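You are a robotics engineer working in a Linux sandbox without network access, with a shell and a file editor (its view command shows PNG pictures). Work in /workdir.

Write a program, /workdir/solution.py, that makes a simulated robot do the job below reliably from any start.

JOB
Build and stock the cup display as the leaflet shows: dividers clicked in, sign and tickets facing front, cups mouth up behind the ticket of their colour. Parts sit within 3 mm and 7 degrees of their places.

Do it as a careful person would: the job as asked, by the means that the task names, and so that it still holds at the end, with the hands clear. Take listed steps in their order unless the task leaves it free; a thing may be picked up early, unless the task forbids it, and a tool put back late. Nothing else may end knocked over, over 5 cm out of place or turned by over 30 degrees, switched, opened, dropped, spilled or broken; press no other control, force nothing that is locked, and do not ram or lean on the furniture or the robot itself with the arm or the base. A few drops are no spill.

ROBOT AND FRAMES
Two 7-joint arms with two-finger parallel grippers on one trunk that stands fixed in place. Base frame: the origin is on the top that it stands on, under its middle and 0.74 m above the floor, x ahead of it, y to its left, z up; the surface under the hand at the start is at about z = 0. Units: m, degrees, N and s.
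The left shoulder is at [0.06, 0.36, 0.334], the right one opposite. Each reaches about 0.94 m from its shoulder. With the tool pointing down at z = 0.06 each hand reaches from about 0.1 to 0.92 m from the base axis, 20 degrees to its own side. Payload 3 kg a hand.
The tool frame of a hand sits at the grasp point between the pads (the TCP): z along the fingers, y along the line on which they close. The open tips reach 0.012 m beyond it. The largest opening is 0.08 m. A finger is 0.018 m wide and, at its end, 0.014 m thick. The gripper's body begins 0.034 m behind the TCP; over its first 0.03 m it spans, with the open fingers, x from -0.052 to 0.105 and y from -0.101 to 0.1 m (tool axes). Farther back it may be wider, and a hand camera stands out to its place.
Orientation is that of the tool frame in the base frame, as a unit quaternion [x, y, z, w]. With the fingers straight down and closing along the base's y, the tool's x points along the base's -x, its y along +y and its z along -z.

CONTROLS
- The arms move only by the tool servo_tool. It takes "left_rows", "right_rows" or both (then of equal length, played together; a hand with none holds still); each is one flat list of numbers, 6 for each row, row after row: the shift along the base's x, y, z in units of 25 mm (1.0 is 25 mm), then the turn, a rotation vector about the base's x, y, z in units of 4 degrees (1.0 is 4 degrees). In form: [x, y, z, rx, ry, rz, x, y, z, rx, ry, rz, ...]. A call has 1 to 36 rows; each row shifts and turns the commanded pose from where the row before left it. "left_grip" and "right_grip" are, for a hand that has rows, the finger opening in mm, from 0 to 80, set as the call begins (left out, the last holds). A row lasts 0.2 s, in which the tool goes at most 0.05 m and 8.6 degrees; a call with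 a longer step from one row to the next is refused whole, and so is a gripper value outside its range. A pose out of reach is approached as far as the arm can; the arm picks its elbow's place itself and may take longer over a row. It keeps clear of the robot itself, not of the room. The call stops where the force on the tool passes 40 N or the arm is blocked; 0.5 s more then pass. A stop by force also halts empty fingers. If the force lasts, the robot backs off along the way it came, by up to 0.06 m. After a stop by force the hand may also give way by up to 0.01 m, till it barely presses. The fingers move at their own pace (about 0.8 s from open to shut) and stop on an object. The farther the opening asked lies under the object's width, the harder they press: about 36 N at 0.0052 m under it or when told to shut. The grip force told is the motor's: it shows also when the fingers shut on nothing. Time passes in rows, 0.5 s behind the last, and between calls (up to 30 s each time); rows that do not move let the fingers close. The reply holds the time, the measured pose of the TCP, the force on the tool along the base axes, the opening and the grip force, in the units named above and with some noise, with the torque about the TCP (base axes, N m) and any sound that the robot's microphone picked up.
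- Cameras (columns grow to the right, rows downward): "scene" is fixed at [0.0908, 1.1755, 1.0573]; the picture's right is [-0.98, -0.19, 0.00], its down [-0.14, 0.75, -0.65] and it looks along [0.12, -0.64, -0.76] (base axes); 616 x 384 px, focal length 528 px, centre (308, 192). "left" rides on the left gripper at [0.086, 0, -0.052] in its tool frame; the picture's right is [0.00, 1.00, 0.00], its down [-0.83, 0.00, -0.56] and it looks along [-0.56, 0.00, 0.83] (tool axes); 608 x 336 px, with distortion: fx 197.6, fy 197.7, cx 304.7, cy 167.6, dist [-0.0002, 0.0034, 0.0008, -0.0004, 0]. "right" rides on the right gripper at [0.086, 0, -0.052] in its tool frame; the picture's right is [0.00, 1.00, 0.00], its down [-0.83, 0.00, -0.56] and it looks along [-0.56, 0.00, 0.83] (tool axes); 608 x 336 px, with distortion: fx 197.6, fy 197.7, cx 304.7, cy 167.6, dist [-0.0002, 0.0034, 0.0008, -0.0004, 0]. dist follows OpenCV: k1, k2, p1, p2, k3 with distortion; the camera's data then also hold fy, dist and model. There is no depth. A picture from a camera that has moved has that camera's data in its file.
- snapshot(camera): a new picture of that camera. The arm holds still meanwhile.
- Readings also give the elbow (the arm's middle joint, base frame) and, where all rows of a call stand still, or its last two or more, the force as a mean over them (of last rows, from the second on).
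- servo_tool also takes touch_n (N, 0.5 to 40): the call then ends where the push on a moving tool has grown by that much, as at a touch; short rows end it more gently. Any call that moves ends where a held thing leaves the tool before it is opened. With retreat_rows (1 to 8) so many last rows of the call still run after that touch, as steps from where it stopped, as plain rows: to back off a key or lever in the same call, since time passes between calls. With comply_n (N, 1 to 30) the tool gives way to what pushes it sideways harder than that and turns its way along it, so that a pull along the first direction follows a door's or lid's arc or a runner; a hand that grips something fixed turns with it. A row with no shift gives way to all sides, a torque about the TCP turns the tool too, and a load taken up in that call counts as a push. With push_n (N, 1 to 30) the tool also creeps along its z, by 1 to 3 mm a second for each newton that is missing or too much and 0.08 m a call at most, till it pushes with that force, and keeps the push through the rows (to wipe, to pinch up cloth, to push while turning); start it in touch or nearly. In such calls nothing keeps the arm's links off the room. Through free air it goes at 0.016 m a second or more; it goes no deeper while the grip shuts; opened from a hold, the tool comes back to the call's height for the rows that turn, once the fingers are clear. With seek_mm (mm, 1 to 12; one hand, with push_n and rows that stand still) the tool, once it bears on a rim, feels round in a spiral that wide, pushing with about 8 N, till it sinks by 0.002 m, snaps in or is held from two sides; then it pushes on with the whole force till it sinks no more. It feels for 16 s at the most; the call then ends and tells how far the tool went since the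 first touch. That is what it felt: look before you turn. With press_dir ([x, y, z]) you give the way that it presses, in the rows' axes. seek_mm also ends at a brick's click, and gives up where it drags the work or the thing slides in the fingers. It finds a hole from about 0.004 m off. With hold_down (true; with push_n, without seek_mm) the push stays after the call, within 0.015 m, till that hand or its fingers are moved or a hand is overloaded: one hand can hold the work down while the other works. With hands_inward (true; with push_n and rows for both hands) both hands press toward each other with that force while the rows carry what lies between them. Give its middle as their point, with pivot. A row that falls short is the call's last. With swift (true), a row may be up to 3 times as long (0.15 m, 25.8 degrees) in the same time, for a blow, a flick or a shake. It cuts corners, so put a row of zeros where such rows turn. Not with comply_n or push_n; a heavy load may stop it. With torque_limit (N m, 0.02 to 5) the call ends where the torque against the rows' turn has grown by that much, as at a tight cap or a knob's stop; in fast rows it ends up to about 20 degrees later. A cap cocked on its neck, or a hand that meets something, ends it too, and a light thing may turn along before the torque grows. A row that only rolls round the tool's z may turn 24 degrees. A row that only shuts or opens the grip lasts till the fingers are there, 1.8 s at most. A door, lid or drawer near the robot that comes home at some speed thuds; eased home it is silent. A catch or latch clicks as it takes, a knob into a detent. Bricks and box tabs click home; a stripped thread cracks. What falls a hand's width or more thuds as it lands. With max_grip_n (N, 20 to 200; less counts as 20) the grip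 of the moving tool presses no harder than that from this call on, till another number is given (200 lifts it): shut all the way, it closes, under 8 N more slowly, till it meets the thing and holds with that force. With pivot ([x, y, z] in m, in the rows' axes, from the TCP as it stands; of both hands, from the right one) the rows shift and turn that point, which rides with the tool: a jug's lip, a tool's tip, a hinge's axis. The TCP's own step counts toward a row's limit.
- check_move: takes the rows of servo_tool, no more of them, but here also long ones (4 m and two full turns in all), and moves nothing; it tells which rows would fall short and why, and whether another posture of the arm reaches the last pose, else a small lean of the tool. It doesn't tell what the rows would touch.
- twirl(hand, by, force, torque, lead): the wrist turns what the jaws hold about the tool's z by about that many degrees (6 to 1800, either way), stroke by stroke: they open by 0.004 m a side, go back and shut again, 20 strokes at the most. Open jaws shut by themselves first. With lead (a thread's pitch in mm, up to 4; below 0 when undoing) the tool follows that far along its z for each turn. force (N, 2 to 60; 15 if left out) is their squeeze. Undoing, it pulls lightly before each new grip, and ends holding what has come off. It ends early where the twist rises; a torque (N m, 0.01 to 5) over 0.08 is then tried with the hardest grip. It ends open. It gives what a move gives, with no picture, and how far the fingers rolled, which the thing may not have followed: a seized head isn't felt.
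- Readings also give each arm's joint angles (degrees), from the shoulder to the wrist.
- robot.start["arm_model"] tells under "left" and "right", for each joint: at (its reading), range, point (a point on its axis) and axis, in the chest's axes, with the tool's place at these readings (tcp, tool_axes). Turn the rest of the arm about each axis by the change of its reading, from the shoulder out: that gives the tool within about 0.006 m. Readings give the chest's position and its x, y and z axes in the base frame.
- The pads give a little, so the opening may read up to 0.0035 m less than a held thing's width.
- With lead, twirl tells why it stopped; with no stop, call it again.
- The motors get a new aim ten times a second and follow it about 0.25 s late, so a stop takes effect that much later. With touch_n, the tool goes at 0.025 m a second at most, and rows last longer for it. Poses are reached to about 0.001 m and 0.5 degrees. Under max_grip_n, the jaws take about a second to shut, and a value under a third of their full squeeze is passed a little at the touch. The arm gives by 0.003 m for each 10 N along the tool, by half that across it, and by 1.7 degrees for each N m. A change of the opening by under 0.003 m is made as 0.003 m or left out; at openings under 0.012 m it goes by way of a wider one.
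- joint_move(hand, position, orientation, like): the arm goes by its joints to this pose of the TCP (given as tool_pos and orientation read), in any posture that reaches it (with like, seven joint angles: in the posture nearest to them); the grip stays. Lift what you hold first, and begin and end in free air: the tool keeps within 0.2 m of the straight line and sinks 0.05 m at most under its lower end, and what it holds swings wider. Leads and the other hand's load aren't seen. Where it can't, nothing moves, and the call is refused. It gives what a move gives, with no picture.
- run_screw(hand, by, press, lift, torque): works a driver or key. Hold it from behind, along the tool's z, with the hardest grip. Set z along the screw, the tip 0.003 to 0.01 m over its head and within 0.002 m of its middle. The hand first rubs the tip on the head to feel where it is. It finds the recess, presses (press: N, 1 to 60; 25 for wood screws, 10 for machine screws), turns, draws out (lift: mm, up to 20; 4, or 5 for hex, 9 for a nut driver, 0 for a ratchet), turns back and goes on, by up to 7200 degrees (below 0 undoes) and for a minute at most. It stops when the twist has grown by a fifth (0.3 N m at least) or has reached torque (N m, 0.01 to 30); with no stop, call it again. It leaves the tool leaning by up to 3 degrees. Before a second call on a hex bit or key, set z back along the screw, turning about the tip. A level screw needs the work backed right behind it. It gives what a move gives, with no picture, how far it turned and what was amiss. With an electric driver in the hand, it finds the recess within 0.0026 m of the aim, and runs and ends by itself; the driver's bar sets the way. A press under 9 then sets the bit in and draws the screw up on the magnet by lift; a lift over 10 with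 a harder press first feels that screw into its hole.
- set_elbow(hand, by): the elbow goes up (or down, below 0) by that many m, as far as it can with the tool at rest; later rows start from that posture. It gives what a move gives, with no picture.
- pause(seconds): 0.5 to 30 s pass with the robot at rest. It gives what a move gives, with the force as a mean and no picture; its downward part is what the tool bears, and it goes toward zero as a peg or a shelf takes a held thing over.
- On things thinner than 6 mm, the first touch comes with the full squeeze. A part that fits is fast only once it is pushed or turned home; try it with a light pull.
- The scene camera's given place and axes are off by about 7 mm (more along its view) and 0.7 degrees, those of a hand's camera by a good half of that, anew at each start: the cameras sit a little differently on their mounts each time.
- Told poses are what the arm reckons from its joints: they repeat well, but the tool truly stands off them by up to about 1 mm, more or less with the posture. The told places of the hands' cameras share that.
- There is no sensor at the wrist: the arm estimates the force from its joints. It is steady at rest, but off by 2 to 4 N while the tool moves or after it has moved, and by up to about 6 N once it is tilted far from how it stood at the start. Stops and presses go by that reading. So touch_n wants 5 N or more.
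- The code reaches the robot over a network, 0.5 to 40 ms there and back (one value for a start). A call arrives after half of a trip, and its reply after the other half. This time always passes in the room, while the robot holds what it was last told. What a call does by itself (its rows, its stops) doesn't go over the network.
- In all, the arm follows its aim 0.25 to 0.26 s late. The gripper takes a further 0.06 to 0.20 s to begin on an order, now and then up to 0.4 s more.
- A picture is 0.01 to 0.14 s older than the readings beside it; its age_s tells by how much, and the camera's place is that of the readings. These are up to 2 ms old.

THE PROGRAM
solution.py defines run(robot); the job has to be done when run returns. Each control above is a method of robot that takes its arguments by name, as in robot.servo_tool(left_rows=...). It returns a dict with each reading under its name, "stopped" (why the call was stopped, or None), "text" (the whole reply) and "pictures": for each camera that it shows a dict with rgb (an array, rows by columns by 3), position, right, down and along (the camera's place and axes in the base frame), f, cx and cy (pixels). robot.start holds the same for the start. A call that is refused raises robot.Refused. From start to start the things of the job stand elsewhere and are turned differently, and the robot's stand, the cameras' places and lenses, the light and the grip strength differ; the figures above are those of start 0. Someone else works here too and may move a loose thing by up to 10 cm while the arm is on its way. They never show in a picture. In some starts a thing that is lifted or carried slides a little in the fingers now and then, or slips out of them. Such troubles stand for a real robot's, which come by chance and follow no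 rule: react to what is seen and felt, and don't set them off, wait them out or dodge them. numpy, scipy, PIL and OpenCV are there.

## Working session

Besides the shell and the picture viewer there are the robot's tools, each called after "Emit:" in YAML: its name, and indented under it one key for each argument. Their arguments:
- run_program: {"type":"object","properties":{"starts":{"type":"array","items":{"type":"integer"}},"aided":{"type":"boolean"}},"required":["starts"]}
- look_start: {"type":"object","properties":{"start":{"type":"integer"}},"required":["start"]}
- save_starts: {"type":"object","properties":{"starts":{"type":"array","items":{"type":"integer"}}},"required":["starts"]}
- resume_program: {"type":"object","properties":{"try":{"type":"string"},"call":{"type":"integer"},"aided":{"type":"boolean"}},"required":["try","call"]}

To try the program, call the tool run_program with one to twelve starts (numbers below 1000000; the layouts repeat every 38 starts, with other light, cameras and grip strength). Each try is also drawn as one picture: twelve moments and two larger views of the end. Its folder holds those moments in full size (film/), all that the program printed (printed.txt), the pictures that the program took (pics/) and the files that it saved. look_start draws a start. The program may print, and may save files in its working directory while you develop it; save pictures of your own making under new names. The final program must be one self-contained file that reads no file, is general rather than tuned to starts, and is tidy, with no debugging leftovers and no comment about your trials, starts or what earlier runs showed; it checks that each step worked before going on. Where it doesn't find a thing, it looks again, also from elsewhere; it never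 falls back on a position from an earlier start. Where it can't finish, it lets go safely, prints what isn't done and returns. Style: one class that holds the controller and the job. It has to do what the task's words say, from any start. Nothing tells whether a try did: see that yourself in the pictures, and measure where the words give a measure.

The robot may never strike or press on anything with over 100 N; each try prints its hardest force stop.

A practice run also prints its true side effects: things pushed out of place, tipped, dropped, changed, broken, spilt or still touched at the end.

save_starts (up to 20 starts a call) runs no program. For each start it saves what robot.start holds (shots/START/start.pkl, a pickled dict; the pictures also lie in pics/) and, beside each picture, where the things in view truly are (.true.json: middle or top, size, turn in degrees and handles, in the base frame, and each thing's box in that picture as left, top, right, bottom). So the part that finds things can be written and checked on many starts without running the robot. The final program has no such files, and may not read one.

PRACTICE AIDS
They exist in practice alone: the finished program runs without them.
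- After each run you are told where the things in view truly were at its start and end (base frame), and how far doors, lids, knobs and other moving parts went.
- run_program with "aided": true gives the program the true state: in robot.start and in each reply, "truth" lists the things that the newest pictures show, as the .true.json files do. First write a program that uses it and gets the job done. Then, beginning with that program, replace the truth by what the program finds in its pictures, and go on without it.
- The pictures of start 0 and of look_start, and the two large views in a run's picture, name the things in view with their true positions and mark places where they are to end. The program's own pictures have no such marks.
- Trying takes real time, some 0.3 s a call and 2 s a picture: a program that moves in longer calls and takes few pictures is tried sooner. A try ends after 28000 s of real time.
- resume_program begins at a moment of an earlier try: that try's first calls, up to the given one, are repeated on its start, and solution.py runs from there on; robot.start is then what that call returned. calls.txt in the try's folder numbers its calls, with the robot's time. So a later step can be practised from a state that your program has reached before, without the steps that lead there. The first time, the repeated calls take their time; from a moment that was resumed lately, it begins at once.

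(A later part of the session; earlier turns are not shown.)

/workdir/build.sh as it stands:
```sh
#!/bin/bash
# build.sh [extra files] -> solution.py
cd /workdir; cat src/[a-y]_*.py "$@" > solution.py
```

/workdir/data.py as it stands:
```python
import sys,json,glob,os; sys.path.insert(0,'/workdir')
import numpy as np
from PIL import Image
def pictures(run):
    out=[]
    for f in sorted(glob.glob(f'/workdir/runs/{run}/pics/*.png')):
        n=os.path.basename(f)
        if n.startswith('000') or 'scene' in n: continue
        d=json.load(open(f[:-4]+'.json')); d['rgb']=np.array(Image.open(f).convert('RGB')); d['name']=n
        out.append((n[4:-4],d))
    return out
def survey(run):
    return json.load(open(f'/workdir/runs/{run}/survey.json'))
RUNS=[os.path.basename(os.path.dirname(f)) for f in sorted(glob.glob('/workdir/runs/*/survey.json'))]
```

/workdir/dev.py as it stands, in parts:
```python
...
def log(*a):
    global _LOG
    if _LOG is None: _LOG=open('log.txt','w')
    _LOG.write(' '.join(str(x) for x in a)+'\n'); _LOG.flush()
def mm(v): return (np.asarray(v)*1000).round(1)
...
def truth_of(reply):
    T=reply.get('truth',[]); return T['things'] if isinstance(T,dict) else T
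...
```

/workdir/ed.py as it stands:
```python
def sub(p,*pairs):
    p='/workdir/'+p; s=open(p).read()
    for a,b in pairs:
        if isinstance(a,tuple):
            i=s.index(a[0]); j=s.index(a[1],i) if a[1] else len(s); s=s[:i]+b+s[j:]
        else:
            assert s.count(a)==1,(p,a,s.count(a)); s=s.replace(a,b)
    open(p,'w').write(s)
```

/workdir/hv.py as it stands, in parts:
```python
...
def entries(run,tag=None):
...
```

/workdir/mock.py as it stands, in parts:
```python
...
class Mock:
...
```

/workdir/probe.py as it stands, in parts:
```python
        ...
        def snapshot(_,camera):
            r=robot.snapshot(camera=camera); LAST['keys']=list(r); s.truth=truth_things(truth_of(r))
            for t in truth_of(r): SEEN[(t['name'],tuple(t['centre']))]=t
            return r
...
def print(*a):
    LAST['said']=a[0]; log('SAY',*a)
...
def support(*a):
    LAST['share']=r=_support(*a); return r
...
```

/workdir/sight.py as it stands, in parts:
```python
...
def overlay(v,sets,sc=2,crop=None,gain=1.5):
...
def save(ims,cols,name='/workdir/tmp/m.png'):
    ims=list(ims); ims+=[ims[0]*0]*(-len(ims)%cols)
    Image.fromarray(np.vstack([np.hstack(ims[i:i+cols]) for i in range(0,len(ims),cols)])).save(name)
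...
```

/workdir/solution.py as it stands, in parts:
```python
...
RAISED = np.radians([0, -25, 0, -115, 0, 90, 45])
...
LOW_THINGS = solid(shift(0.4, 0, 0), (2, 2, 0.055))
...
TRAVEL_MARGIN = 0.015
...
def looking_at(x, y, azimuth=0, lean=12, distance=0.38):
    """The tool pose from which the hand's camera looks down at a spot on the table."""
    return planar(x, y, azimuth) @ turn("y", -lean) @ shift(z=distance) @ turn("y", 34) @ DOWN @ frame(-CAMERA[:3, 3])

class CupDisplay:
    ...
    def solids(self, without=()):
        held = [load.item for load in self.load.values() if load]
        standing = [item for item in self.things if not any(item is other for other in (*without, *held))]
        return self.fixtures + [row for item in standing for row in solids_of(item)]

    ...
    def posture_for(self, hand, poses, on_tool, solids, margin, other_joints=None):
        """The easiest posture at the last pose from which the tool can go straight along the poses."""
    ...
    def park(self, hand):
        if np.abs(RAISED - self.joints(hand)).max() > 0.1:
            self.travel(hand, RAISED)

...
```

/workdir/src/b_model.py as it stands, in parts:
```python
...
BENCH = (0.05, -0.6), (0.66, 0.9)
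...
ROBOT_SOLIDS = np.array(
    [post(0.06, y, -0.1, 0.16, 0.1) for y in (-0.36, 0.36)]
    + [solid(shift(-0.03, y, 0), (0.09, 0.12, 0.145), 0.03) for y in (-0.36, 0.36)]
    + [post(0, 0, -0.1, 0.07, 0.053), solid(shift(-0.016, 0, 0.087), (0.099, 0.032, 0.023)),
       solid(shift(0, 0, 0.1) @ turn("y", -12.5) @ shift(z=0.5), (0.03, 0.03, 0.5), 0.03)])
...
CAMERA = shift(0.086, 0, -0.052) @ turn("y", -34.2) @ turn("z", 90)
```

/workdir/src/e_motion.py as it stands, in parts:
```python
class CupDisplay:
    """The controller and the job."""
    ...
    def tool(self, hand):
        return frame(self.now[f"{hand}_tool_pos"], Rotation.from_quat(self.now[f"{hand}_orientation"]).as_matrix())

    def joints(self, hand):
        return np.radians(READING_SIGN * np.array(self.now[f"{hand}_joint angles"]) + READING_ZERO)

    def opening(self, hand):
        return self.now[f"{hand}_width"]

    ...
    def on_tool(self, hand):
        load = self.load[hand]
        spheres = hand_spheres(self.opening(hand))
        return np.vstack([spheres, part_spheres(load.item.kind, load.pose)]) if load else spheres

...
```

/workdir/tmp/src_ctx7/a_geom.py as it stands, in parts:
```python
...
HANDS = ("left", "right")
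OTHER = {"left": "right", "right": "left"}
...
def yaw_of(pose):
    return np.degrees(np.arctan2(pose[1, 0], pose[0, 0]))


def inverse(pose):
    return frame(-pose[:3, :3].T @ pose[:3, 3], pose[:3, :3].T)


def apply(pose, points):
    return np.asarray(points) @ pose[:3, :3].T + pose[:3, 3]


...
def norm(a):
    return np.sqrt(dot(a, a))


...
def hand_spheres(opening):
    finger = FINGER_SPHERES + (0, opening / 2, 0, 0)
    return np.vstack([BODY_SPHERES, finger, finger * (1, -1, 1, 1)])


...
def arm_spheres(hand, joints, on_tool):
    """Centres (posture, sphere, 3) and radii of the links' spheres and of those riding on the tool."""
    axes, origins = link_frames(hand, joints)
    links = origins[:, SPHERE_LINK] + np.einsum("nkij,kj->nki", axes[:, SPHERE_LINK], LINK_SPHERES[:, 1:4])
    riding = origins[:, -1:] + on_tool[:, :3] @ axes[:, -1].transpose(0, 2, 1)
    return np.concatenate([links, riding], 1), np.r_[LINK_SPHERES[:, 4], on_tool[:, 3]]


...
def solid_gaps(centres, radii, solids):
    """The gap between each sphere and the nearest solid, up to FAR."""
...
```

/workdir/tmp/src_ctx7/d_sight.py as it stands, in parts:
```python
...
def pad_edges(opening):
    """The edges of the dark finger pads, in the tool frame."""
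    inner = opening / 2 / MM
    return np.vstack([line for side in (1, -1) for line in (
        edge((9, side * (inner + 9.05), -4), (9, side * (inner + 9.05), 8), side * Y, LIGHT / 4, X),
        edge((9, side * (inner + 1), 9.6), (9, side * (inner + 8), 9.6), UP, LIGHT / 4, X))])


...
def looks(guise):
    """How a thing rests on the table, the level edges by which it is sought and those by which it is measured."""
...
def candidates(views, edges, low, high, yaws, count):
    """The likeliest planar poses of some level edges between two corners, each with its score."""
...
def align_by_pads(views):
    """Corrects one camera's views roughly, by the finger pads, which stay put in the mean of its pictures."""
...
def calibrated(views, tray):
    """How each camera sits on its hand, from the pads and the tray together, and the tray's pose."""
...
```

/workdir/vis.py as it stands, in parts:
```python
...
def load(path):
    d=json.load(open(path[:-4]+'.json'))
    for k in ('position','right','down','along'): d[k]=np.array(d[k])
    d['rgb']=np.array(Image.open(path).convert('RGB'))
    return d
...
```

```bash
cd /workdir && ls runs/036_start57 runs/036_start57/pics | head -20; grep -n "would meet" -r runs/036_start57/*.txt | cut -c1-300 | head -5; sed -n 1,3p runs/036_start57/calls.txt | cut -c1-300; cat hv.py sight.py | head -60
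```

```text
runs/036_start57:
calls.txt
film
film.png
log.txt
meta.json
pics
printed.txt
solution.py

runs/036_start57/pics:
000_left.json
000_left.png
000_right.json
000_right.png
000_scene.json
000_scene.png
005_left.json
005_left.png
010_left.json
runs/036_start57/log.txt:104:  ! l [ 141.8 -172.   101.9] e [0. 0. 0.] [0. 0. 0.] F [ 0  1 -1] w 54.5  ['left hand out of reach, approached as far as the arm can: row 1 (row 1: the arm would meet']
runs/036_start57/log.txt:106:  ! l [ 141.8 -172.   101.9] e [0. 0. 0.] [0. 0. 0.] F [ 0  1 -1] w 54.5  ['left hand out of reach, approached as far as the arm can: row 1 (row 1: the arm would meet']
runs/036_start57/log.txt:128:  ! l [ 142.1 -173.7  105.2] e [0. 0. 0.] [0. 0. 0.] F [0 1 2] w 53.9  ['left hand out of reach, approached as far as the arm can: row 2 (row 2: the arm would meet']
1 1.8 s joint_move
2 3.3 s joint_move
3 4.0 s servo_tool
from sight import *
import json
def entries(run,tag=None):
    M=json.load(open(f'/workdir/runs/{run}/meta.json')); P=list(pictures(run))
    P=P[-len(M):] if len(P)>len(M) and all(m['h']==h for m,(h,_) in zip(M,P[-len(M):])) else P
    out=[]
    for m,(h,d) in zip(M,P):
        if tag and m['tag'] not in tag: continue
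        assert h==m['h']
        tool=np.array(m['tool']) if 'tool' in m else told(d)@inverse(CAMERA); mount=inverse(tool)@np.array(m['pose'])
        v=view_of(h,d,tool,mount,m['opening'],hand_spheres(m['opening'])); v.rgb=d['rgb']; v.name=d['name']; v.m=m; v.d=d; v.mount=mount
        v.truth=[thing(k,np.array(p),c) for k,c,p,r in m['truth']]
        v.things=[thing(k,np.array(p),c) for k,c,p,r in m['things']]
        for t,r in zip(v.things,m['things']): t.place=r[3]
        out.append(v)
    return out
from data import *
from solution import *
import solution as S
def told(d): return frame(d['position'],Rotation.from_matrix(np.array([d[n] for n in ('right','down','along')]).T).as_matrix())
def views_of(run,mounts=None):
    mounts=mounts or {h:CAMERA for h in HANDS}
    V=[]
    for h,d in pictures(run):
        v=view_of(h,d,told(d)@inverse(CAMERA),mounts[h],.08,hand_spheres(.08)); v.rgb=d['rgb']; v.name=d['name']; V.append(v)
    return V
def overlay(v,sets,sc=2,crop=None,gain=1.5):
    im=cv2.resize(np.clip(v.rgb*gain,0,255).astype(np.uint8),None,fx=sc,fy=sc,interpolation=cv2.INTER_CUBIC); allp=[]
    for e,pose in sets:
        m=match(v,e,pose,.002)
        if not m: continue
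        p=project(v,apply(pose,m.points)); allp.append(p)
        for q,n,w,o in zip(p,m.normals,m.weight,m.offset):
            t=n[::-1]*(1,-1)*.7; f=lambda a:tuple(np.round(((a+.5)*sc-.5)*16).astype(int))
            cv2.line(im,f(q-t),f(q+t),(0,255,0) if w>.4 and abs(o)<1.3 else (255,0,255),1,cv2.LINE_AA,4)
    if crop:
        c=np.vstack(allp).mean(0) if allp else np.array([304,168]); c=np.clip(c,np.array(crop)/2,np.array([608,336])-np.array(crop)/2)
        x,y=((c-np.array(crop)/2)*sc).astype(int); im=im[y:y+crop[1]*sc,x:x+crop[0]*sc]
    return im[::-1,::-1]
def save(ims,cols,name='/workdir/tmp/m.png'):
    ims=list(ims); ims+=[ims[0]*0]*(-len(ims)%cols)
    Image.fromarray(np.vstack([np.hstack(ims[i:i+cols]) for i in range(0,len(ims),cols)])).save(name)
import pickle
def cal(run):
    V=views_of(run); calibrated(V); e=looks('tray').edges
    c=candidates(V,e,(.1,-.6),(.6,.8),np.arange(-20,21,2),1); M,tray=calibrated(V,fitted(V,e,c[0][1])); return V,M,tray
def line_offsets(samples):
    "samples: (view, edges, pose); mean outward offset in mm of each model line"
    acc={}
    for v,e,p in samples:
        m=match(v,e,p,.003)
        if not m: continue
        err,own,_=misfit(m,p); E=e[m.seen]
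        for r,er,o,w in zip(E,err,own,m.weight):
            t=r[TANGENT]; key=tuple(((r[POINT]-t*dot(r[POINT],t))*1000).round(0)+0.)+tuple(np.abs(t).round(0))
            acc.setdefault(key,[]).append(np.r_[er,w,o[:3]])
    for k,a in sorted(acc.items()):
        a=np.array(a)
        if len(a)>20: print([int(x) for x in k],len(a),'w%.2f'%a[:,1].mean(),mm(robust_step(a[:,2:],a[:,0],a[:,1]/len(a)*30,np.full(3,.003**-2),np.zeros(3),1.)))
```

```bash
cd /workdir && awk '($2>896 && $2<920) || ($2>1080 && $2<1100) || ($2>305 && $2<332)' runs/036_start57/calls.txt | tr '\n' ';' | cut -c1-2500; echo; cat > tmp/v1.py <<'EOF'
from hv import *
E=entries('036_start57')
c=[v for v in E if v.m['tag']=='look_again' and abs(v.tool[0,3]-.142)<.006 and abs(v.tool[1,3]+.174)<.006]
for v in c: print(v.name,v.hand,mm(v.tool[:3,3]),'x',v.tool[:3,0].round(2),'z',v.tool[:3,2].round(2))
EOF
PYTHONPATH=. python3 tmp/v1.py
```

```text
209 305.9 s servo_tool;210 307.6 s servo_tool;211 311.9 s joint_move;212 313.2 s joint_move;213 314.3 s servo_tool;214 319.4 s joint_move;215 322.4 s servo_tool;216 324.5 s servo_tool;217 329.6 s joint_move;218 330.5 s servo_tool;219 331.4 s servo_tool;588 897.3 s servo_tool;589 898.1 s servo_tool;590 898.1 s snapshot;591 904.4 s servo_tool;592 905.3 s servo_tool;593 908.4 s joint_move;594 910.3 s joint_move;595 911.6 s joint_move;596 912.7 s joint_move;597 913.6 s joint_move;598 914.3 s servo_tool;599 915.0 s servo_tool;600 915.1 s snapshot;601 915.8 s servo_tool;602 917.4 s servo_tool;603 918.3 s servo_tool;604 919.2 s servo_tool;761 1084.2 s servo_tool;762 1086.5 s joint_move;763 1088.0 s joint_move;764 1089.1 s joint_move;765 1090.1 s joint_move;766 1091.0 s servo_tool;767 1091.8 s servo_tool;768 1091.8 s snapshot;769 1094.9 s servo_tool;770 1096.4 s servo_tool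;771 1097.1 s servo_tool;772 1098.0 s servo_tool;773 1099.0 s servo_tool;774 1099.7 s servo_tool;
Traceback (most recent call last):
  File "/workdir/tmp/v1.py", line 1, in <module>
    from hv import *
  File "/workdir/hv.py", line 1, in <module>
    from sight import *
  File "/workdir/sight.py", line 2, in <module>
    from solution import *
  File "/workdir/solution.py", line 12, in <module>
    import cv2
ModuleNotFoundError: No module named 'cv2'
```

View /workdir/runs/036_start57/film.png

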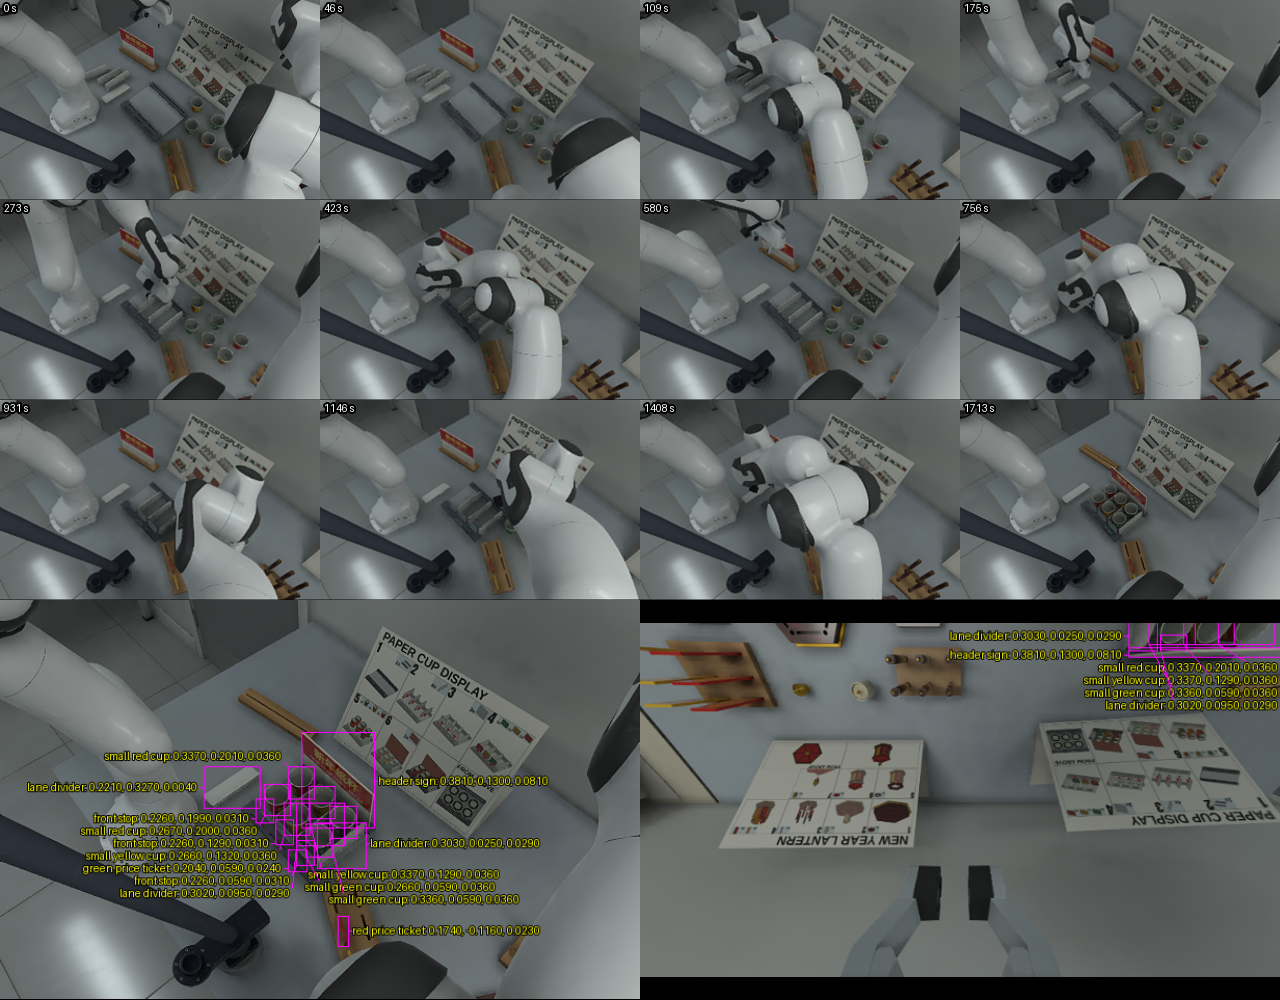

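```bash
cd /workdir && echo $PYTHONPATH; cat > x1.py <<'EOF'
def run(robot):
    from PIL import Image
    s=CupDisplay(robot)
    for h in HANDS: log(h,s.tool(h).round(4).tolist(),s.opening(h))
    L=s.tool('left'); R=s.tool('right')
    a,b=hand_spheres(s.opening('left')),hand_spheres(s.opening('right'))
    A,B=apply(L,a[:,:3]),apply(R,b[:,:3]); G=norm(A[:,None]-B)-a[:,3:]-b[:,3]; i,j=np.unravel_index(G.argmin(),G.shape); log('gap',mm(G.min()),mm(a[i]),mm(b[j]))
    for c in ('scene','left','right'):
        r=robot.snapshot(camera=c); Image.fromarray(np.asarray(r['pictures'][c]['rgb'],np.uint8)).save(f'x_{c}.png')
        for t in truth_of(r):
            if t['centre'][2]>.2: log(c,t)
EOF
./build.sh dev.py x1.py
```

```text
(no output)
```

Emit:
resume_program:
  try: "036_start57"
  call: 215
  aided: true

```text
start 57: the program ran to its end; ended at 323 s after 3 calls; force stops 0; side effects: cups divider is still touched; picture: runs/037_start57/film.png
truly, at the start (base frame, m): front stop middle [0.248, -0.078, 0.03], turned -118.0 degrees; red price ticket middle [0.174, -0.116, 0.023], turned -118.0 degrees; small red cup middle [0.356, -0.142, 0.03], turned -94.0 degrees; front stop middle [0.216, -0.138, 0.03], turned -118.0 degrees; yellow price ticket middle [0.142, -0.176, 0.023], turned -118.0 degrees; small yellow cup middle [0.354, -0.232, 0.03], turned -74.0 degrees; small yellow cup middle [0.448, 0.009, 0.03], turned -95.0 degrees; front stop middle [0.185, -0.198, 0.03], turned -118.0 degrees; green price ticket middle [0.206, -0.056, 0.023], turned -118.0 degrees; small green cup middle [0.35, -0.052, 0.03], turned -40.0 degrees; small green cup middle [0.448, -0.112, 0.03], turned -84.0 degrees; header sign middle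 [0.442, 0.426, 0.08], turned -81.0 degrees; lane divider middle [0.221, 0.325, 0.004], turned 87.0 degrees; lane divider middle [0.268, 0.372, 0.023], turned -91.0 degrees; lane divider middle [0.256, 0.416, 0.023], turned -96.0 degrees; lane divider middle [0.213, 0.483, 0.023], turned -99.0 degrees
truly, at the end (base frame, m): front stop middle [0.248, -0.078, 0.03], turned -118.0 degrees; red price ticket middle [0.174, -0.116, 0.023], turned -118.0 degrees; small red cup middle [0.356, -0.142, 0.03], turned -94.0 degrees; small red cup middle [0.451, -0.233, 0.03], turned -133.0 degrees; front stop middle [0.216, -0.138, 0.03], turned -118.0 degrees; yellow price ticket middle [0.142, -0.176, 0.023], turned -118.0 degrees; small yellow cup middle [0.354, -0.232, 0.03], turned -74.0 degrees; small yellow cup middle [0.448, 0.009, 0.03], turned -95.0 degrees; front stop middle [0.185, -0.198, 0.03], turned -118.0 degrees; green price ticket middle [0.206, -0.056, 0.023], turned -118.0 degrees; small green cup middle [0.35, -0.052, 0.03], turned -40.0 degrees; small green cup middle [0.448, -0.112, 0.03], turned -84.0 degrees; header sign middle [0.442, 0.426, 0.08], turned -81.0 degrees; lane divider middle [0.383, 0.0, 0.359], turned -141.0 degrees; lane divider middle [0.303, 0.025, 0.029], turned -90.0 degrees; lane divider middle [0.302, 0.095, 0.029], turned -90.0 degrees
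```

```bash
cd /workdir && cut -c1-330 runs/037_start57/log.txt; python3 -c "
from PIL import Image
import numpy as np
I=[np.asarray(Image.open(f'runs/037_start57/x_{c}.png').convert('RGB')) for c in ('left','right')]
Image.fromarray(np.clip(np.vstack(I)*1.5,0,255).astype(np.uint8)).resize((912,1008),Image.BICUBIC).save('tmp/m.png')"; python3 tmp/v1.py
```

```text
left [[0.8801, -0.4134, 0.2336, 0.3364], [-0.1137, -0.6611, -0.7416, 0.0312], [0.461, 0.6261, -0.6288, 0.3635], [0.0, 0.0, 0.0, 1.0]] 0.0339
right [[0.9334, 0.2727, 0.233, 0.3774], [0.0157, -0.6801, 0.733, -0.0083], [0.3584, -0.6805, -0.6391, 0.3647], [0.0, 0.0, 0.0, 1.0]] 0.0449
gap 8.1 [  0.   60.8 -55.   21. ] [-14. -96. -45.   6.]
scene {'name': 'lane divider', 'centre': [0.383, 0.0, 0.36], 'size': [0.012, 0.14, 0.046], 'yaw': -141.0, 'tilt': 49, 'foot_top_z': [0.296, 0.423]}
left {'name': 'lane divider', 'centre': [0.383, 0.0, 0.359], 'size': [0.012, 0.14, 0.046], 'yaw': -141.0, 'tilt': 49, 'foot_top_z': [0.296, 0.423]}
right {'name': 'lane divider', 'centre': [0.383, 0.0, 0.359], 'size': [0.012, 0.14, 0.046], 'yaw': -141.0, 'tilt': 49, 'foot_top_z': [0.296, 0.422]}Traceback (most recent call last):
  File "/workdir/tmp/v1.py", line 2, in <module>
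    E=entries('036_start57')
  File "/workdir/hv.py", line 9, in entries
    assert h==m['h']
           ^^^^^^^^^
AssertionError
```

View /workdir/tmp/m.png

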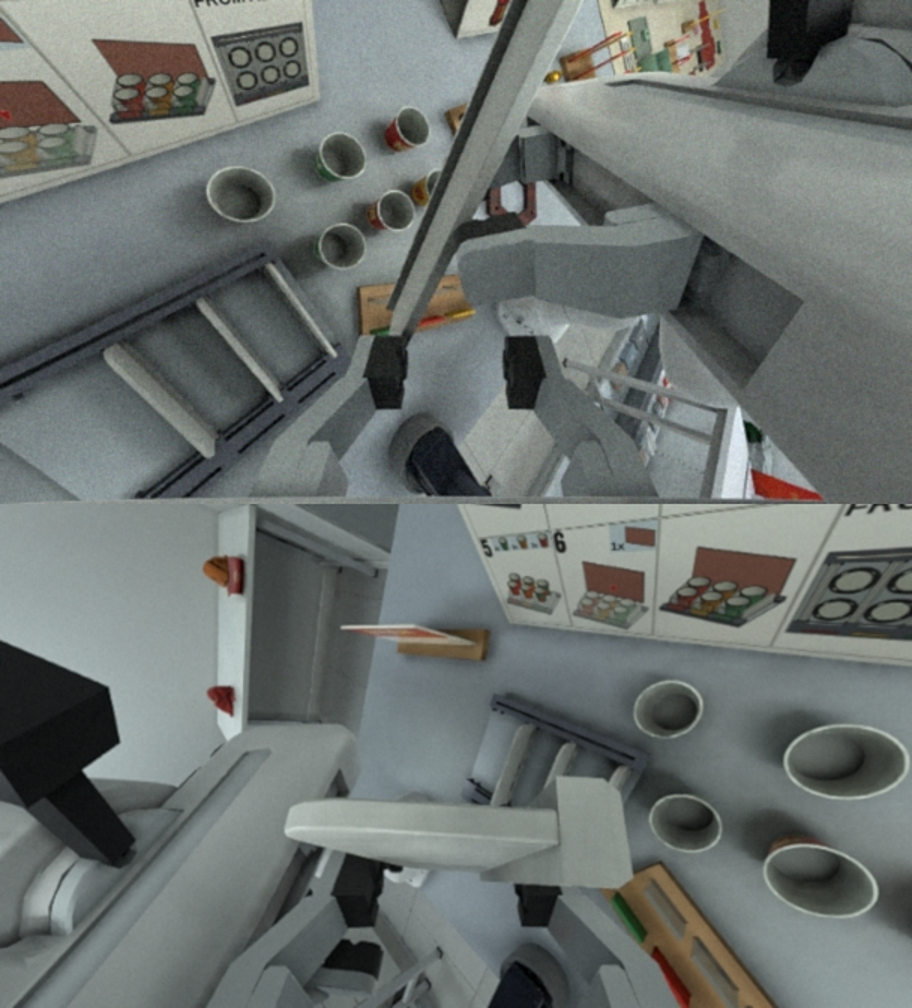

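```bash
cd /workdir && cat > x1.py <<'EOF'
def gaps(s,h):
    q=s.joints(h); c,r=arm_spheres(h,q,s.on_tool(h)); o,orr=arm_spheres(OTHER[h],s.joints(OTHER[h]),s.on_tool(OTHER[h]))
    g=[solid_gaps(c[:,10:],r[10:],ROBOT_SOLIDS[i:i+1])[0] for i in range(len(ROBOT_SOLIDS))]
    log('  robot',[(i,mm(x.min()),int(x.argmin()+10),mm(c[0,x.argmin()+10]).tolist()) for i,x in enumerate(g) if x.min()<.029])
    G=norm(c[0][:,None]-o[0])-r[:,None]-orr; log('  other',mm(G.min()),np.unravel_index(G.argmin(),G.shape))
    G=norm(c[0][22:,None]-c[0][:10])-r[22:,None]-r[:10]; log('  self',mm(G.min()),np.unravel_index(G.argmin(),G.shape),'q',np.degrees(q).round())
def run(robot):
    s=CupDisplay(robot); h=min(HANDS,key=lambda h:s.tool(h)[2,3])
    log(h,s.tool(h).round(3).tolist()); log([l for l in s.now['text'].splitlines() if 'reach' in l]); gaps(s,h)
    for d in ((0,0,0),(0,0,-1),(0,0,1),(.4,0,0),(0,.4,0),(0,-.4,0),(-.4,0,0)):
        log(d,robot.check_move(**{h+'_rows':list(d)+[0,0,0]})['text'][:400])
EOF
./build.sh dev.py x1.py
```

```text
(no output)
```

Emit:
resume_program:
  try: "036_start57"
  call: 599

```text
start 57: the program ran to its end; ended at 915 s after 7 calls; force stops 0; side effects: none; picture: runs/038_start57/film.png
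truly, at the start (base frame, m): front stop middle [0.248, -0.078, 0.03], turned -118.0 degrees; red price ticket middle [0.174, -0.116, 0.023], turned -118.0 degrees; small red cup middle [0.356, -0.142, 0.03], turned -94.0 degrees; front stop middle [0.216, -0.138, 0.03], turned -118.0 degrees; yellow price ticket middle [0.142, -0.176, 0.023], turned -118.0 degrees; small yellow cup middle [0.354, -0.232, 0.03], turned -74.0 degrees; small yellow cup middle [0.448, 0.009, 0.03], turned -95.0 degrees; front stop middle [0.185, -0.198, 0.03], turned -118.0 degrees; green price ticket middle [0.206, -0.056, 0.023], turned -118.0 degrees; small green cup middle [0.35, -0.052, 0.03], turned -40.0 degrees; small green cup middle [0.448, -0.112, 0.03], turned -84.0 degrees; header sign middle [0.442, 0.426, 0.08], turned -81.0 degrees; lane divider middle [0.221, 0.325, 0.004], turned 87.0 degrees; lane divider middle [0.268, 0.372, 0.023], turned -91.0 degrees; lane divider middle [0.256, 0.416, 0.023], turned -96.0 degrees; lane divider middle [0.213, 0.483, 0.023], turned -99.0 degrees
truly, at the end (base frame, m): front stop middle [0.226, 0.199, 0.031], turned -90.0 degrees; red price ticket middle [0.174, -0.116, 0.023], turned -118.0 degrees; small red cup middle [0.356, -0.142, 0.03], turned -94.0 degrees; small red cup middle [0.451, -0.233, 0.03], turned -133.0 degrees; front stop middle [0.226, 0.129, 0.031], turned -90.0 degrees; yellow price ticket middle [0.142, -0.176, 0.023], turned -118.0 degrees; small yellow cup middle [0.354, -0.232, 0.03], turned -74.0 degrees; small yellow cup middle [0.448, 0.009, 0.03], turned -95.0 degrees; front stop middle [0.226, 0.059, 0.031], turned -90.0 degrees; green price ticket middle [0.204, 0.059, 0.024], turned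 -90.0 degrees; small green cup middle [0.35, -0.052, 0.03], turned -40.0 degrees; small green cup middle [0.448, -0.112, 0.03], turned -84.0 degrees; header sign middle [0.442, 0.426, 0.08], turned -81.0 degrees; lane divider middle [0.221, 0.327, 0.004], turned 90.0 degrees; lane divider middle [0.303, 0.025, 0.029], turned -90.0 degrees; lane divider middle [0.302, 0.095, 0.029], turned -90.0 degrees
```

Emit:
resume_program:
  try: "036_start57"
  call: 770

```text
start 57: the program ran to its end; ended at 1095 s after 7 calls; force stops 0; side effects: none; picture: runs/039_start57/film.png
truly, at the start (base frame, m): front stop middle [0.248, -0.078, 0.03], turned -118.0 degrees; red price ticket middle [0.174, -0.116, 0.023], turned -118.0 degrees; small red cup middle [0.356, -0.142, 0.03], turned -94.0 degrees; front stop middle [0.216, -0.138, 0.03], turned -118.0 degrees; yellow price ticket middle [0.142, -0.176, 0.023], turned -118.0 degrees; small yellow cup middle [0.354, -0.232, 0.03], turned -74.0 degrees; small yellow cup middle [0.448, 0.009, 0.03], turned -95.0 degrees; front stop middle [0.185, -0.198, 0.03], turned -118.0 degrees; green price ticket middle [0.206, -0.056, 0.023], turned -118.0 degrees; small green cup middle [0.35, -0.052, 0.03], turned -40.0 degrees; small green cup middle [0.448, -0.112, 0.03], turned -84.0 degrees; header sign middle [0.442, 0.426, 0.08], turned -81.0 degrees; lane divider middle [0.221, 0.325, 0.004], turned 87.0 degrees; lane divider middle [0.268, 0.372, 0.023], turned -91.0 degrees; lane divider middle [0.256, 0.416, 0.023], turned -96.0 degrees; lane divider middle [0.213, 0.483, 0.023], turned -99.0 degrees
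truly, at the end (base frame, m): front stop middle [0.226, 0.199, 0.031], turned -90.0 degrees; red price ticket middle [0.174, -0.116, 0.023], turned -118.0 degrees; small red cup middle [0.356, -0.142, 0.03], turned -94.0 degrees; small red cup middle [0.451, -0.233, 0.03], turned -133.0 degrees; yellow price ticket middle [0.142, -0.176, 0.023], turned -118.0 degrees; small yellow cup middle [0.354, -0.232, 0.03], turned -74.0 degrees; small yellow cup middle [0.448, 0.009, 0.03], turned -95.0 degrees; front stop middle [0.226, 0.059, 0.031], turned -90.0 degrees; small green cup middle [0.35, -0.052, 0.03], turned -40.0 degrees; small green cup middle [0.448, -0.112, 0.03], turned -84.0 degrees; header sign middle [0.442, 0.426, 0.08], turned -81.0 degrees; lane divider middle [0.221, 0.327, 0.004], turned 90.0 degrees; lane divider middle [0.303, 0.025, 0.029], turned -90.0 degrees; lane divider middle [0.302, 0.095, 0.029], turned -90.0 degrees; lane divider middle [0.302, 0.165, 0.029], turned -90.0 degrees; ticket holder block middle [0.195, -0.127, 0.009], turned -118.0 degrees
```

```bash
cd /workdir && sed 's/np.float64//g; s/np.int64//g' runs/038_start57/log.txt | cut -c1-420; echo; sed 's/np.float64//g; s/np.int64//g' runs/039_start57/log.txt | cut -c1-420
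```

```text
left [[-0.858, 0.513, -0.011, 0.142], [0.513, 0.858, -0.003, -0.172], [0.008, -0.008, -1.0, 0.102], [0.0, 0.0, 0.0, 1.0]]
[]
  robot [(0, (2.2), 88, [104.0, -261.2, 147.8]), (2, (19.3), 90, [80.0, -246.8, 148.1])]
  other 28.0 ((29), (6))
  self 161.4 ((0), (8)) q [  70.   21.   11. -130.   -6.  150.  100.]
(0, 0, 0) every row is in reach
(0, 0, -1) left hand would fall short: row 1 (row 1: the arm would meet the robot's body; short by 0.025 m and 0.0 degrees; no clear posture reaches the last pose from here; it does with the tool turned by [-13.0, 8.0, 0.0] degrees about the base axes)
(0, 0, 1) every row is in reach
(0.4, 0, 0) every row is in reach
(0, 0.4, 0) every row is in reach
(0, -0.4, 0) left hand would fall short: row 1 (row 1: the arm would meet the robot's body; short by 0.01 m and 0.0 degrees; no clear posture reaches the last pose from here; it does with the tool turned by [-13.0, 8.0, 0.0] degrees about the base axes)
(-0.4, 0, 0) left hand would fall short: row 1 (row 1: the arm would meet the robot's body; short by 0.01 m and 0.0 degrees; no clear posture reaches the last pose from here; it does with the tool turned by [-13.0, 8.0, 0.0] degrees about the base axes)

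right [[-0.83, 0.468, 0.303, 0.143], [0.442, 0.884, -0.153, -0.174], [-0.339, 0.007, -0.941, 0.072], [0.0, 0.0, 0.0, 1.0]]
["right hand out of reach, approached as far as the arm can: row 2 (row 2: the arm would meet the robot's body; short by 0.003 m and 0.0 degrees)"]
  robot [(0, (1.6), 88, [95.9, -258.5, 118.6]), (2, (11.2), 35, [80.0, -233.4, 148.7]), (6, (18.8), 28, [53.7, -61.2, 244.8])]
  other 216.5 ((21), (6))
  self 48.1 ((13), (3)) q [ 130.   20.  -37. -156.  164.  198.    2.]
(0, 0, 0) every row is in reach
(0, 0, -1) every row is in reach
(0, 0, 1) right hand would fall short: row 1 (row 1: the arm would meet the robot's body; short by 0.025 m and 0.0 degrees; no clear posture reaches the last pose from here; it does with the tool turned by [-12.0, 7.0, -5.0] degrees about the base axes)
(0.4, 0, 0) every row is in reach
(0, 0.4, 0) every row is in reach
(0, -0.4, 0) right hand would fall short: row 1 (row 1: the arm would meet the robot's body; short by 0.01 m and 0.0 degrees; no clear posture reaches the last pose from here; it does with the tool turned by [-12.0, 7.0, -5.0] degrees about the base axes)
(-0.4, 0, 0) right hand would fall short: row 1 (row 1: the arm would meet the robot's body; short by 0.01 m and 0.0 degrees; no clear posture reaches the last pose from here; it does with the tool turned by [-12.0, 7.0, -5.0] degrees about the base axes)
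```

```bash
cd /workdir && ./build.sh dev.py && cat data.py t4.py && ls runs/036_start63/pics | wc -l && ls runs/036_start57/pics | wc -l && ls runs/036_start57/pics | tail -3
```

```text
import sys,json,glob,os; sys.path.insert(0,'/workdir')
import numpy as np
from PIL import Image
def pictures(run):
    out=[]
    for f in sorted(glob.glob(f'/workdir/runs/{run}/pics/*.png')):
        n=os.path.basename(f)
        if n.startswith('000') or 'scene' in n: continue
        d=json.load(open(f[:-4]+'.json')); d['rgb']=np.array(Image.open(f).convert('RGB')); d['name']=n
        out.append((n[4:-4],d))
    return out
def survey(run):
    return json.load(open(f'/workdir/runs/{run}/survey.json'))
RUNS=[os.path.basename(os.path.dirname(f)) for f in sorted(glob.glob('/workdir/runs/*/survey.json'))]
from hv import *
import glob,time,sys
def dev(M): d=inverse(CAMERA)@M; return mm(d[:3,3]).tolist()
for f in sorted(glob.glob('/workdir/runs/03[45]_*/meta.json'))[int(sys.argv[1])::2]:
    run=f.split('/')[-2]; V=entries(run,['survey'])[:18]; t0=time.time(); o=[]
    tray=np.array(json.load(open(f))[-1]['things'][0][2])
    for h in HANDS:
        U=[v for v in V if v.hand==h]; align_by_pads(U); o.append(dev(inverse(U[0].tool)@U[0].pose))
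    M,p=calibrated(V,tray)
    print(run,o,[dev(M[h]) for h in HANDS],[round(float(support([v for v in V if v.hand==h],looks('tray').edges,p)[0]),2) for h in HANDS],round(time.time()-t0),flush=True)
102
348
992_right.png
996_right.json
996_right.png
```

```bash
cd /workdir && python3 - <<'EOF'
from ed import sub
sub('data.py',("sorted(glob.glob(f'/workdir/runs/{run}/pics/*.png'))","sorted(glob.glob(f'/workdir/runs/{run}/pics/*.png'),key=lambda f:int(os.path.basename(f).split('_')[0]))"),("n[4:-4]","n.split('_')[1][:-4]"))
EOF
cat > tmp/v1.py <<'EOF'
from hv import *
V=entries('036_start63'); print(len(V),''.join(v.hand[0] for v in V))
def dev(M): d=inverse(CAMERA)@M; return mm(d[:3,3]).tolist()
V=V[:16]
for h in HANDS:
    U=[v for v in V if v.hand==h]; align_by_pads(U); print(dev(inverse(U[0].tool)@U[0].pose))
m=looks('tray')
c=candidates(V[:12],m.sought,*BENCH,m.yaws,3); print([(round(s,2),mm(p[:2,3]),yaw_of(p)) for s,p in c])
print([(v.hand,mm(v.tool[:3,3]).tolist()) for v in V[10:]])
M,p=calibrated(V,c[0][1]); print([dev(M[h]) for h in HANDS],mm(p[:2,3]),[support([v for v in V if v.hand==h],m.edges,p) for h in HANDS])
save([overlay(v,[(m.edges,p),(pad_edges(v.opening),v.tool)],sc=1) for v in V[10:16]],2)
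EOF
python3 tmp/v1.py
```

```text
48 llllllllrrrrrrllllllllllrrrrrrllllllllllrrrrrrll
[0.2, 4.6, -8.0]
[-2.3, 0.3, -7.6]
[(np.float64(0.79), array([302., 428.]), np.float64(-0.10889292196014112)), (np.float64(0.55), array([302., 498.]), np.float64(-0.10889292196014112)), (np.float64(0.49), array([300., 356.]), np.float64(-1.9237749546280156))]
[('right', [281.0, -499.7, 290.9]), ('right', [471.3, -500.0, 290.9]), ('right', [471.2, -299.8, 291.0]), ('right', [471.0, -99.8, 291.0]), ('left', [302.2, 396.3, 211.0]), ('left', [279.0, 405.8, 210.7])]
[[-0.2, 4.1, -7.9], [-2.1, 0.2, -7.4]] [303.  429.6] [(np.float64(0.9342463636071648), np.float64(73117.93356719516)), (np.float64(0.1705042711300665), np.float64(127.43451087981114))]
```

View /workdir/tmp/m.png

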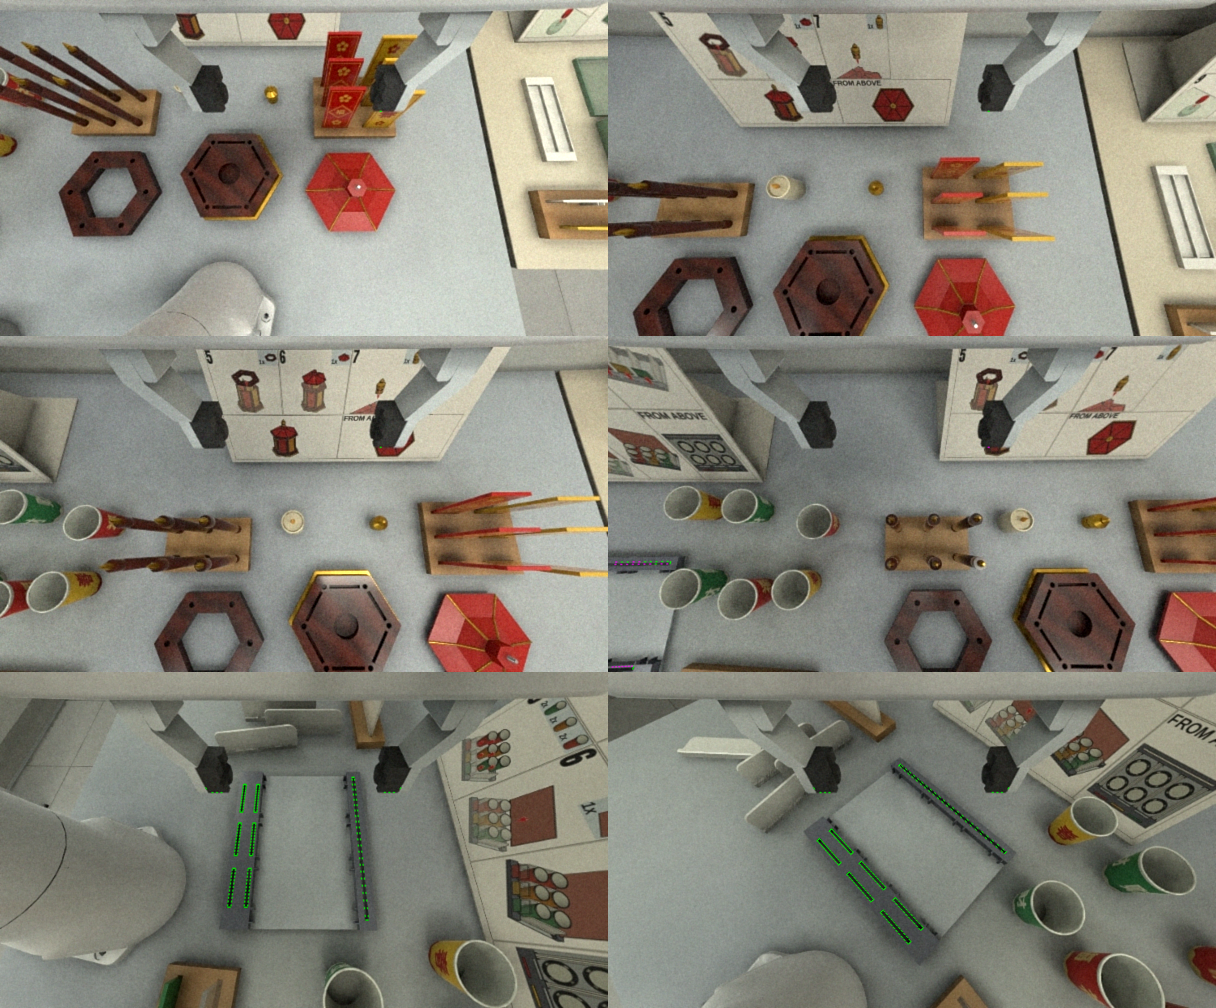

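```bash
cd /workdir && cat > tmp/v1.py <<'EOF'
from solution import *
import solution as S, mock
m=mock.Mock(S,25); s=CupDisplay(m); s.park('left'); s.park('right')
for hand,y in (('right',.43),('right',.33),('left',-.07),('left',.43),('right',-.07)):
  for lean,dist in ((20,.3),(35,.33),(35,.36),(45,.38)):
    ok=[az for az in (120,90,60,45,0,-45,-60,-90,-120) if s.posture_for(hand,[looking_at(.302,y,az,lean,dist)],hand_spheres(.08),s.solids()+[LOW_THINGS],TRAVEL_MARGIN,RAISED)]
    print(hand,y,lean,dist,ok,mm(looking_at(.302,y,90,lean,dist)[:3,3]))
EOF
python3 tmp/v1.py; for s in 48 53 40 54; do python3 -c "
import json;M=json.load(open('runs/036_start$s/meta.json'));print(''.join(m['h'][0] for m in M if m['tag']=='survey'))"; done
```

```text
right 0.43 20 0.3 [] [302.  398.3 210.6]
right 0.43 35 0.33 [120, 90, 60, 45] [302.  327.6 219.8]
right 0.43 35 0.36 [120, 90, 60, 45] [302.  310.4 244.4]
right 0.43 45 0.38 [120, 90] [302.  255.6 234.1]
right 0.33 20 0.3 [120, 90, 60, 45, 0, -45, -60, -90, -120] [302.  298.3 210.6]
right 0.33 35 0.33 [120, 90, 60, 45] [302.  227.6 219.8]
right 0.33 35 0.36 [120, 90, 60, 45] [302.  210.4 244.4]
right 0.33 45 0.38 [120, 90, 60] [302.  155.6 234.1]
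left -0.07 20 0.3 [120, 90, 60, 45, 0, -45, -60, -90, -120] [ 302.  -101.7  210.6]
left -0.07 35 0.33 [120, 90, 60, 45, 0, -45, -60, -90, -120] [ 302.  -172.4  219.8]
left -0.07 35 0.36 [120, 90, 60, 45, 0, -45, -60, -90, -120] [ 302.  -189.6  244.4]
left -0.07 45 0.38 [120, 90, 60, 0, -45, -60, -90, -120] [ 302.  -244.4  234.1]
left 0.43 20 0.3 [90, 60, 45, 0, -45] [302.  398.3 210.6]
left 0.43 35 0.33 [120, -90, -120] [302.  327.6 219.8]
left 0.43 35 0.36 [120, -60, -90, -120] [302.  310.4 244.4]
left 0.43 45 0.38 [120, 90, -60, -90, -120] [302.  255.6 234.1]
right -0.07 20 0.3 [120, 90, 60, 45, 0, -45, -60, -90, -120] [ 302.  -101.7  210.6]
right -0.07 35 0.33 [120, 90, 60, 45, 0, -45, -60, -90, -120] [ 302.  -172.4  219.8]
right -0.07 35 0.36 [120, 90, 60, 45, 0, -45, -60, -90, -120] [ 302.  -189.6  244.4]
right -0.07 45 0.38 [120, 0, -45, -60, -90, -120] [ 302.  -244.4  234.1]
llllllllrrrrrrll
llllllllrrrrrrll
llllllllrrrrrrrrll
llllllllrrrrrrrrll
```

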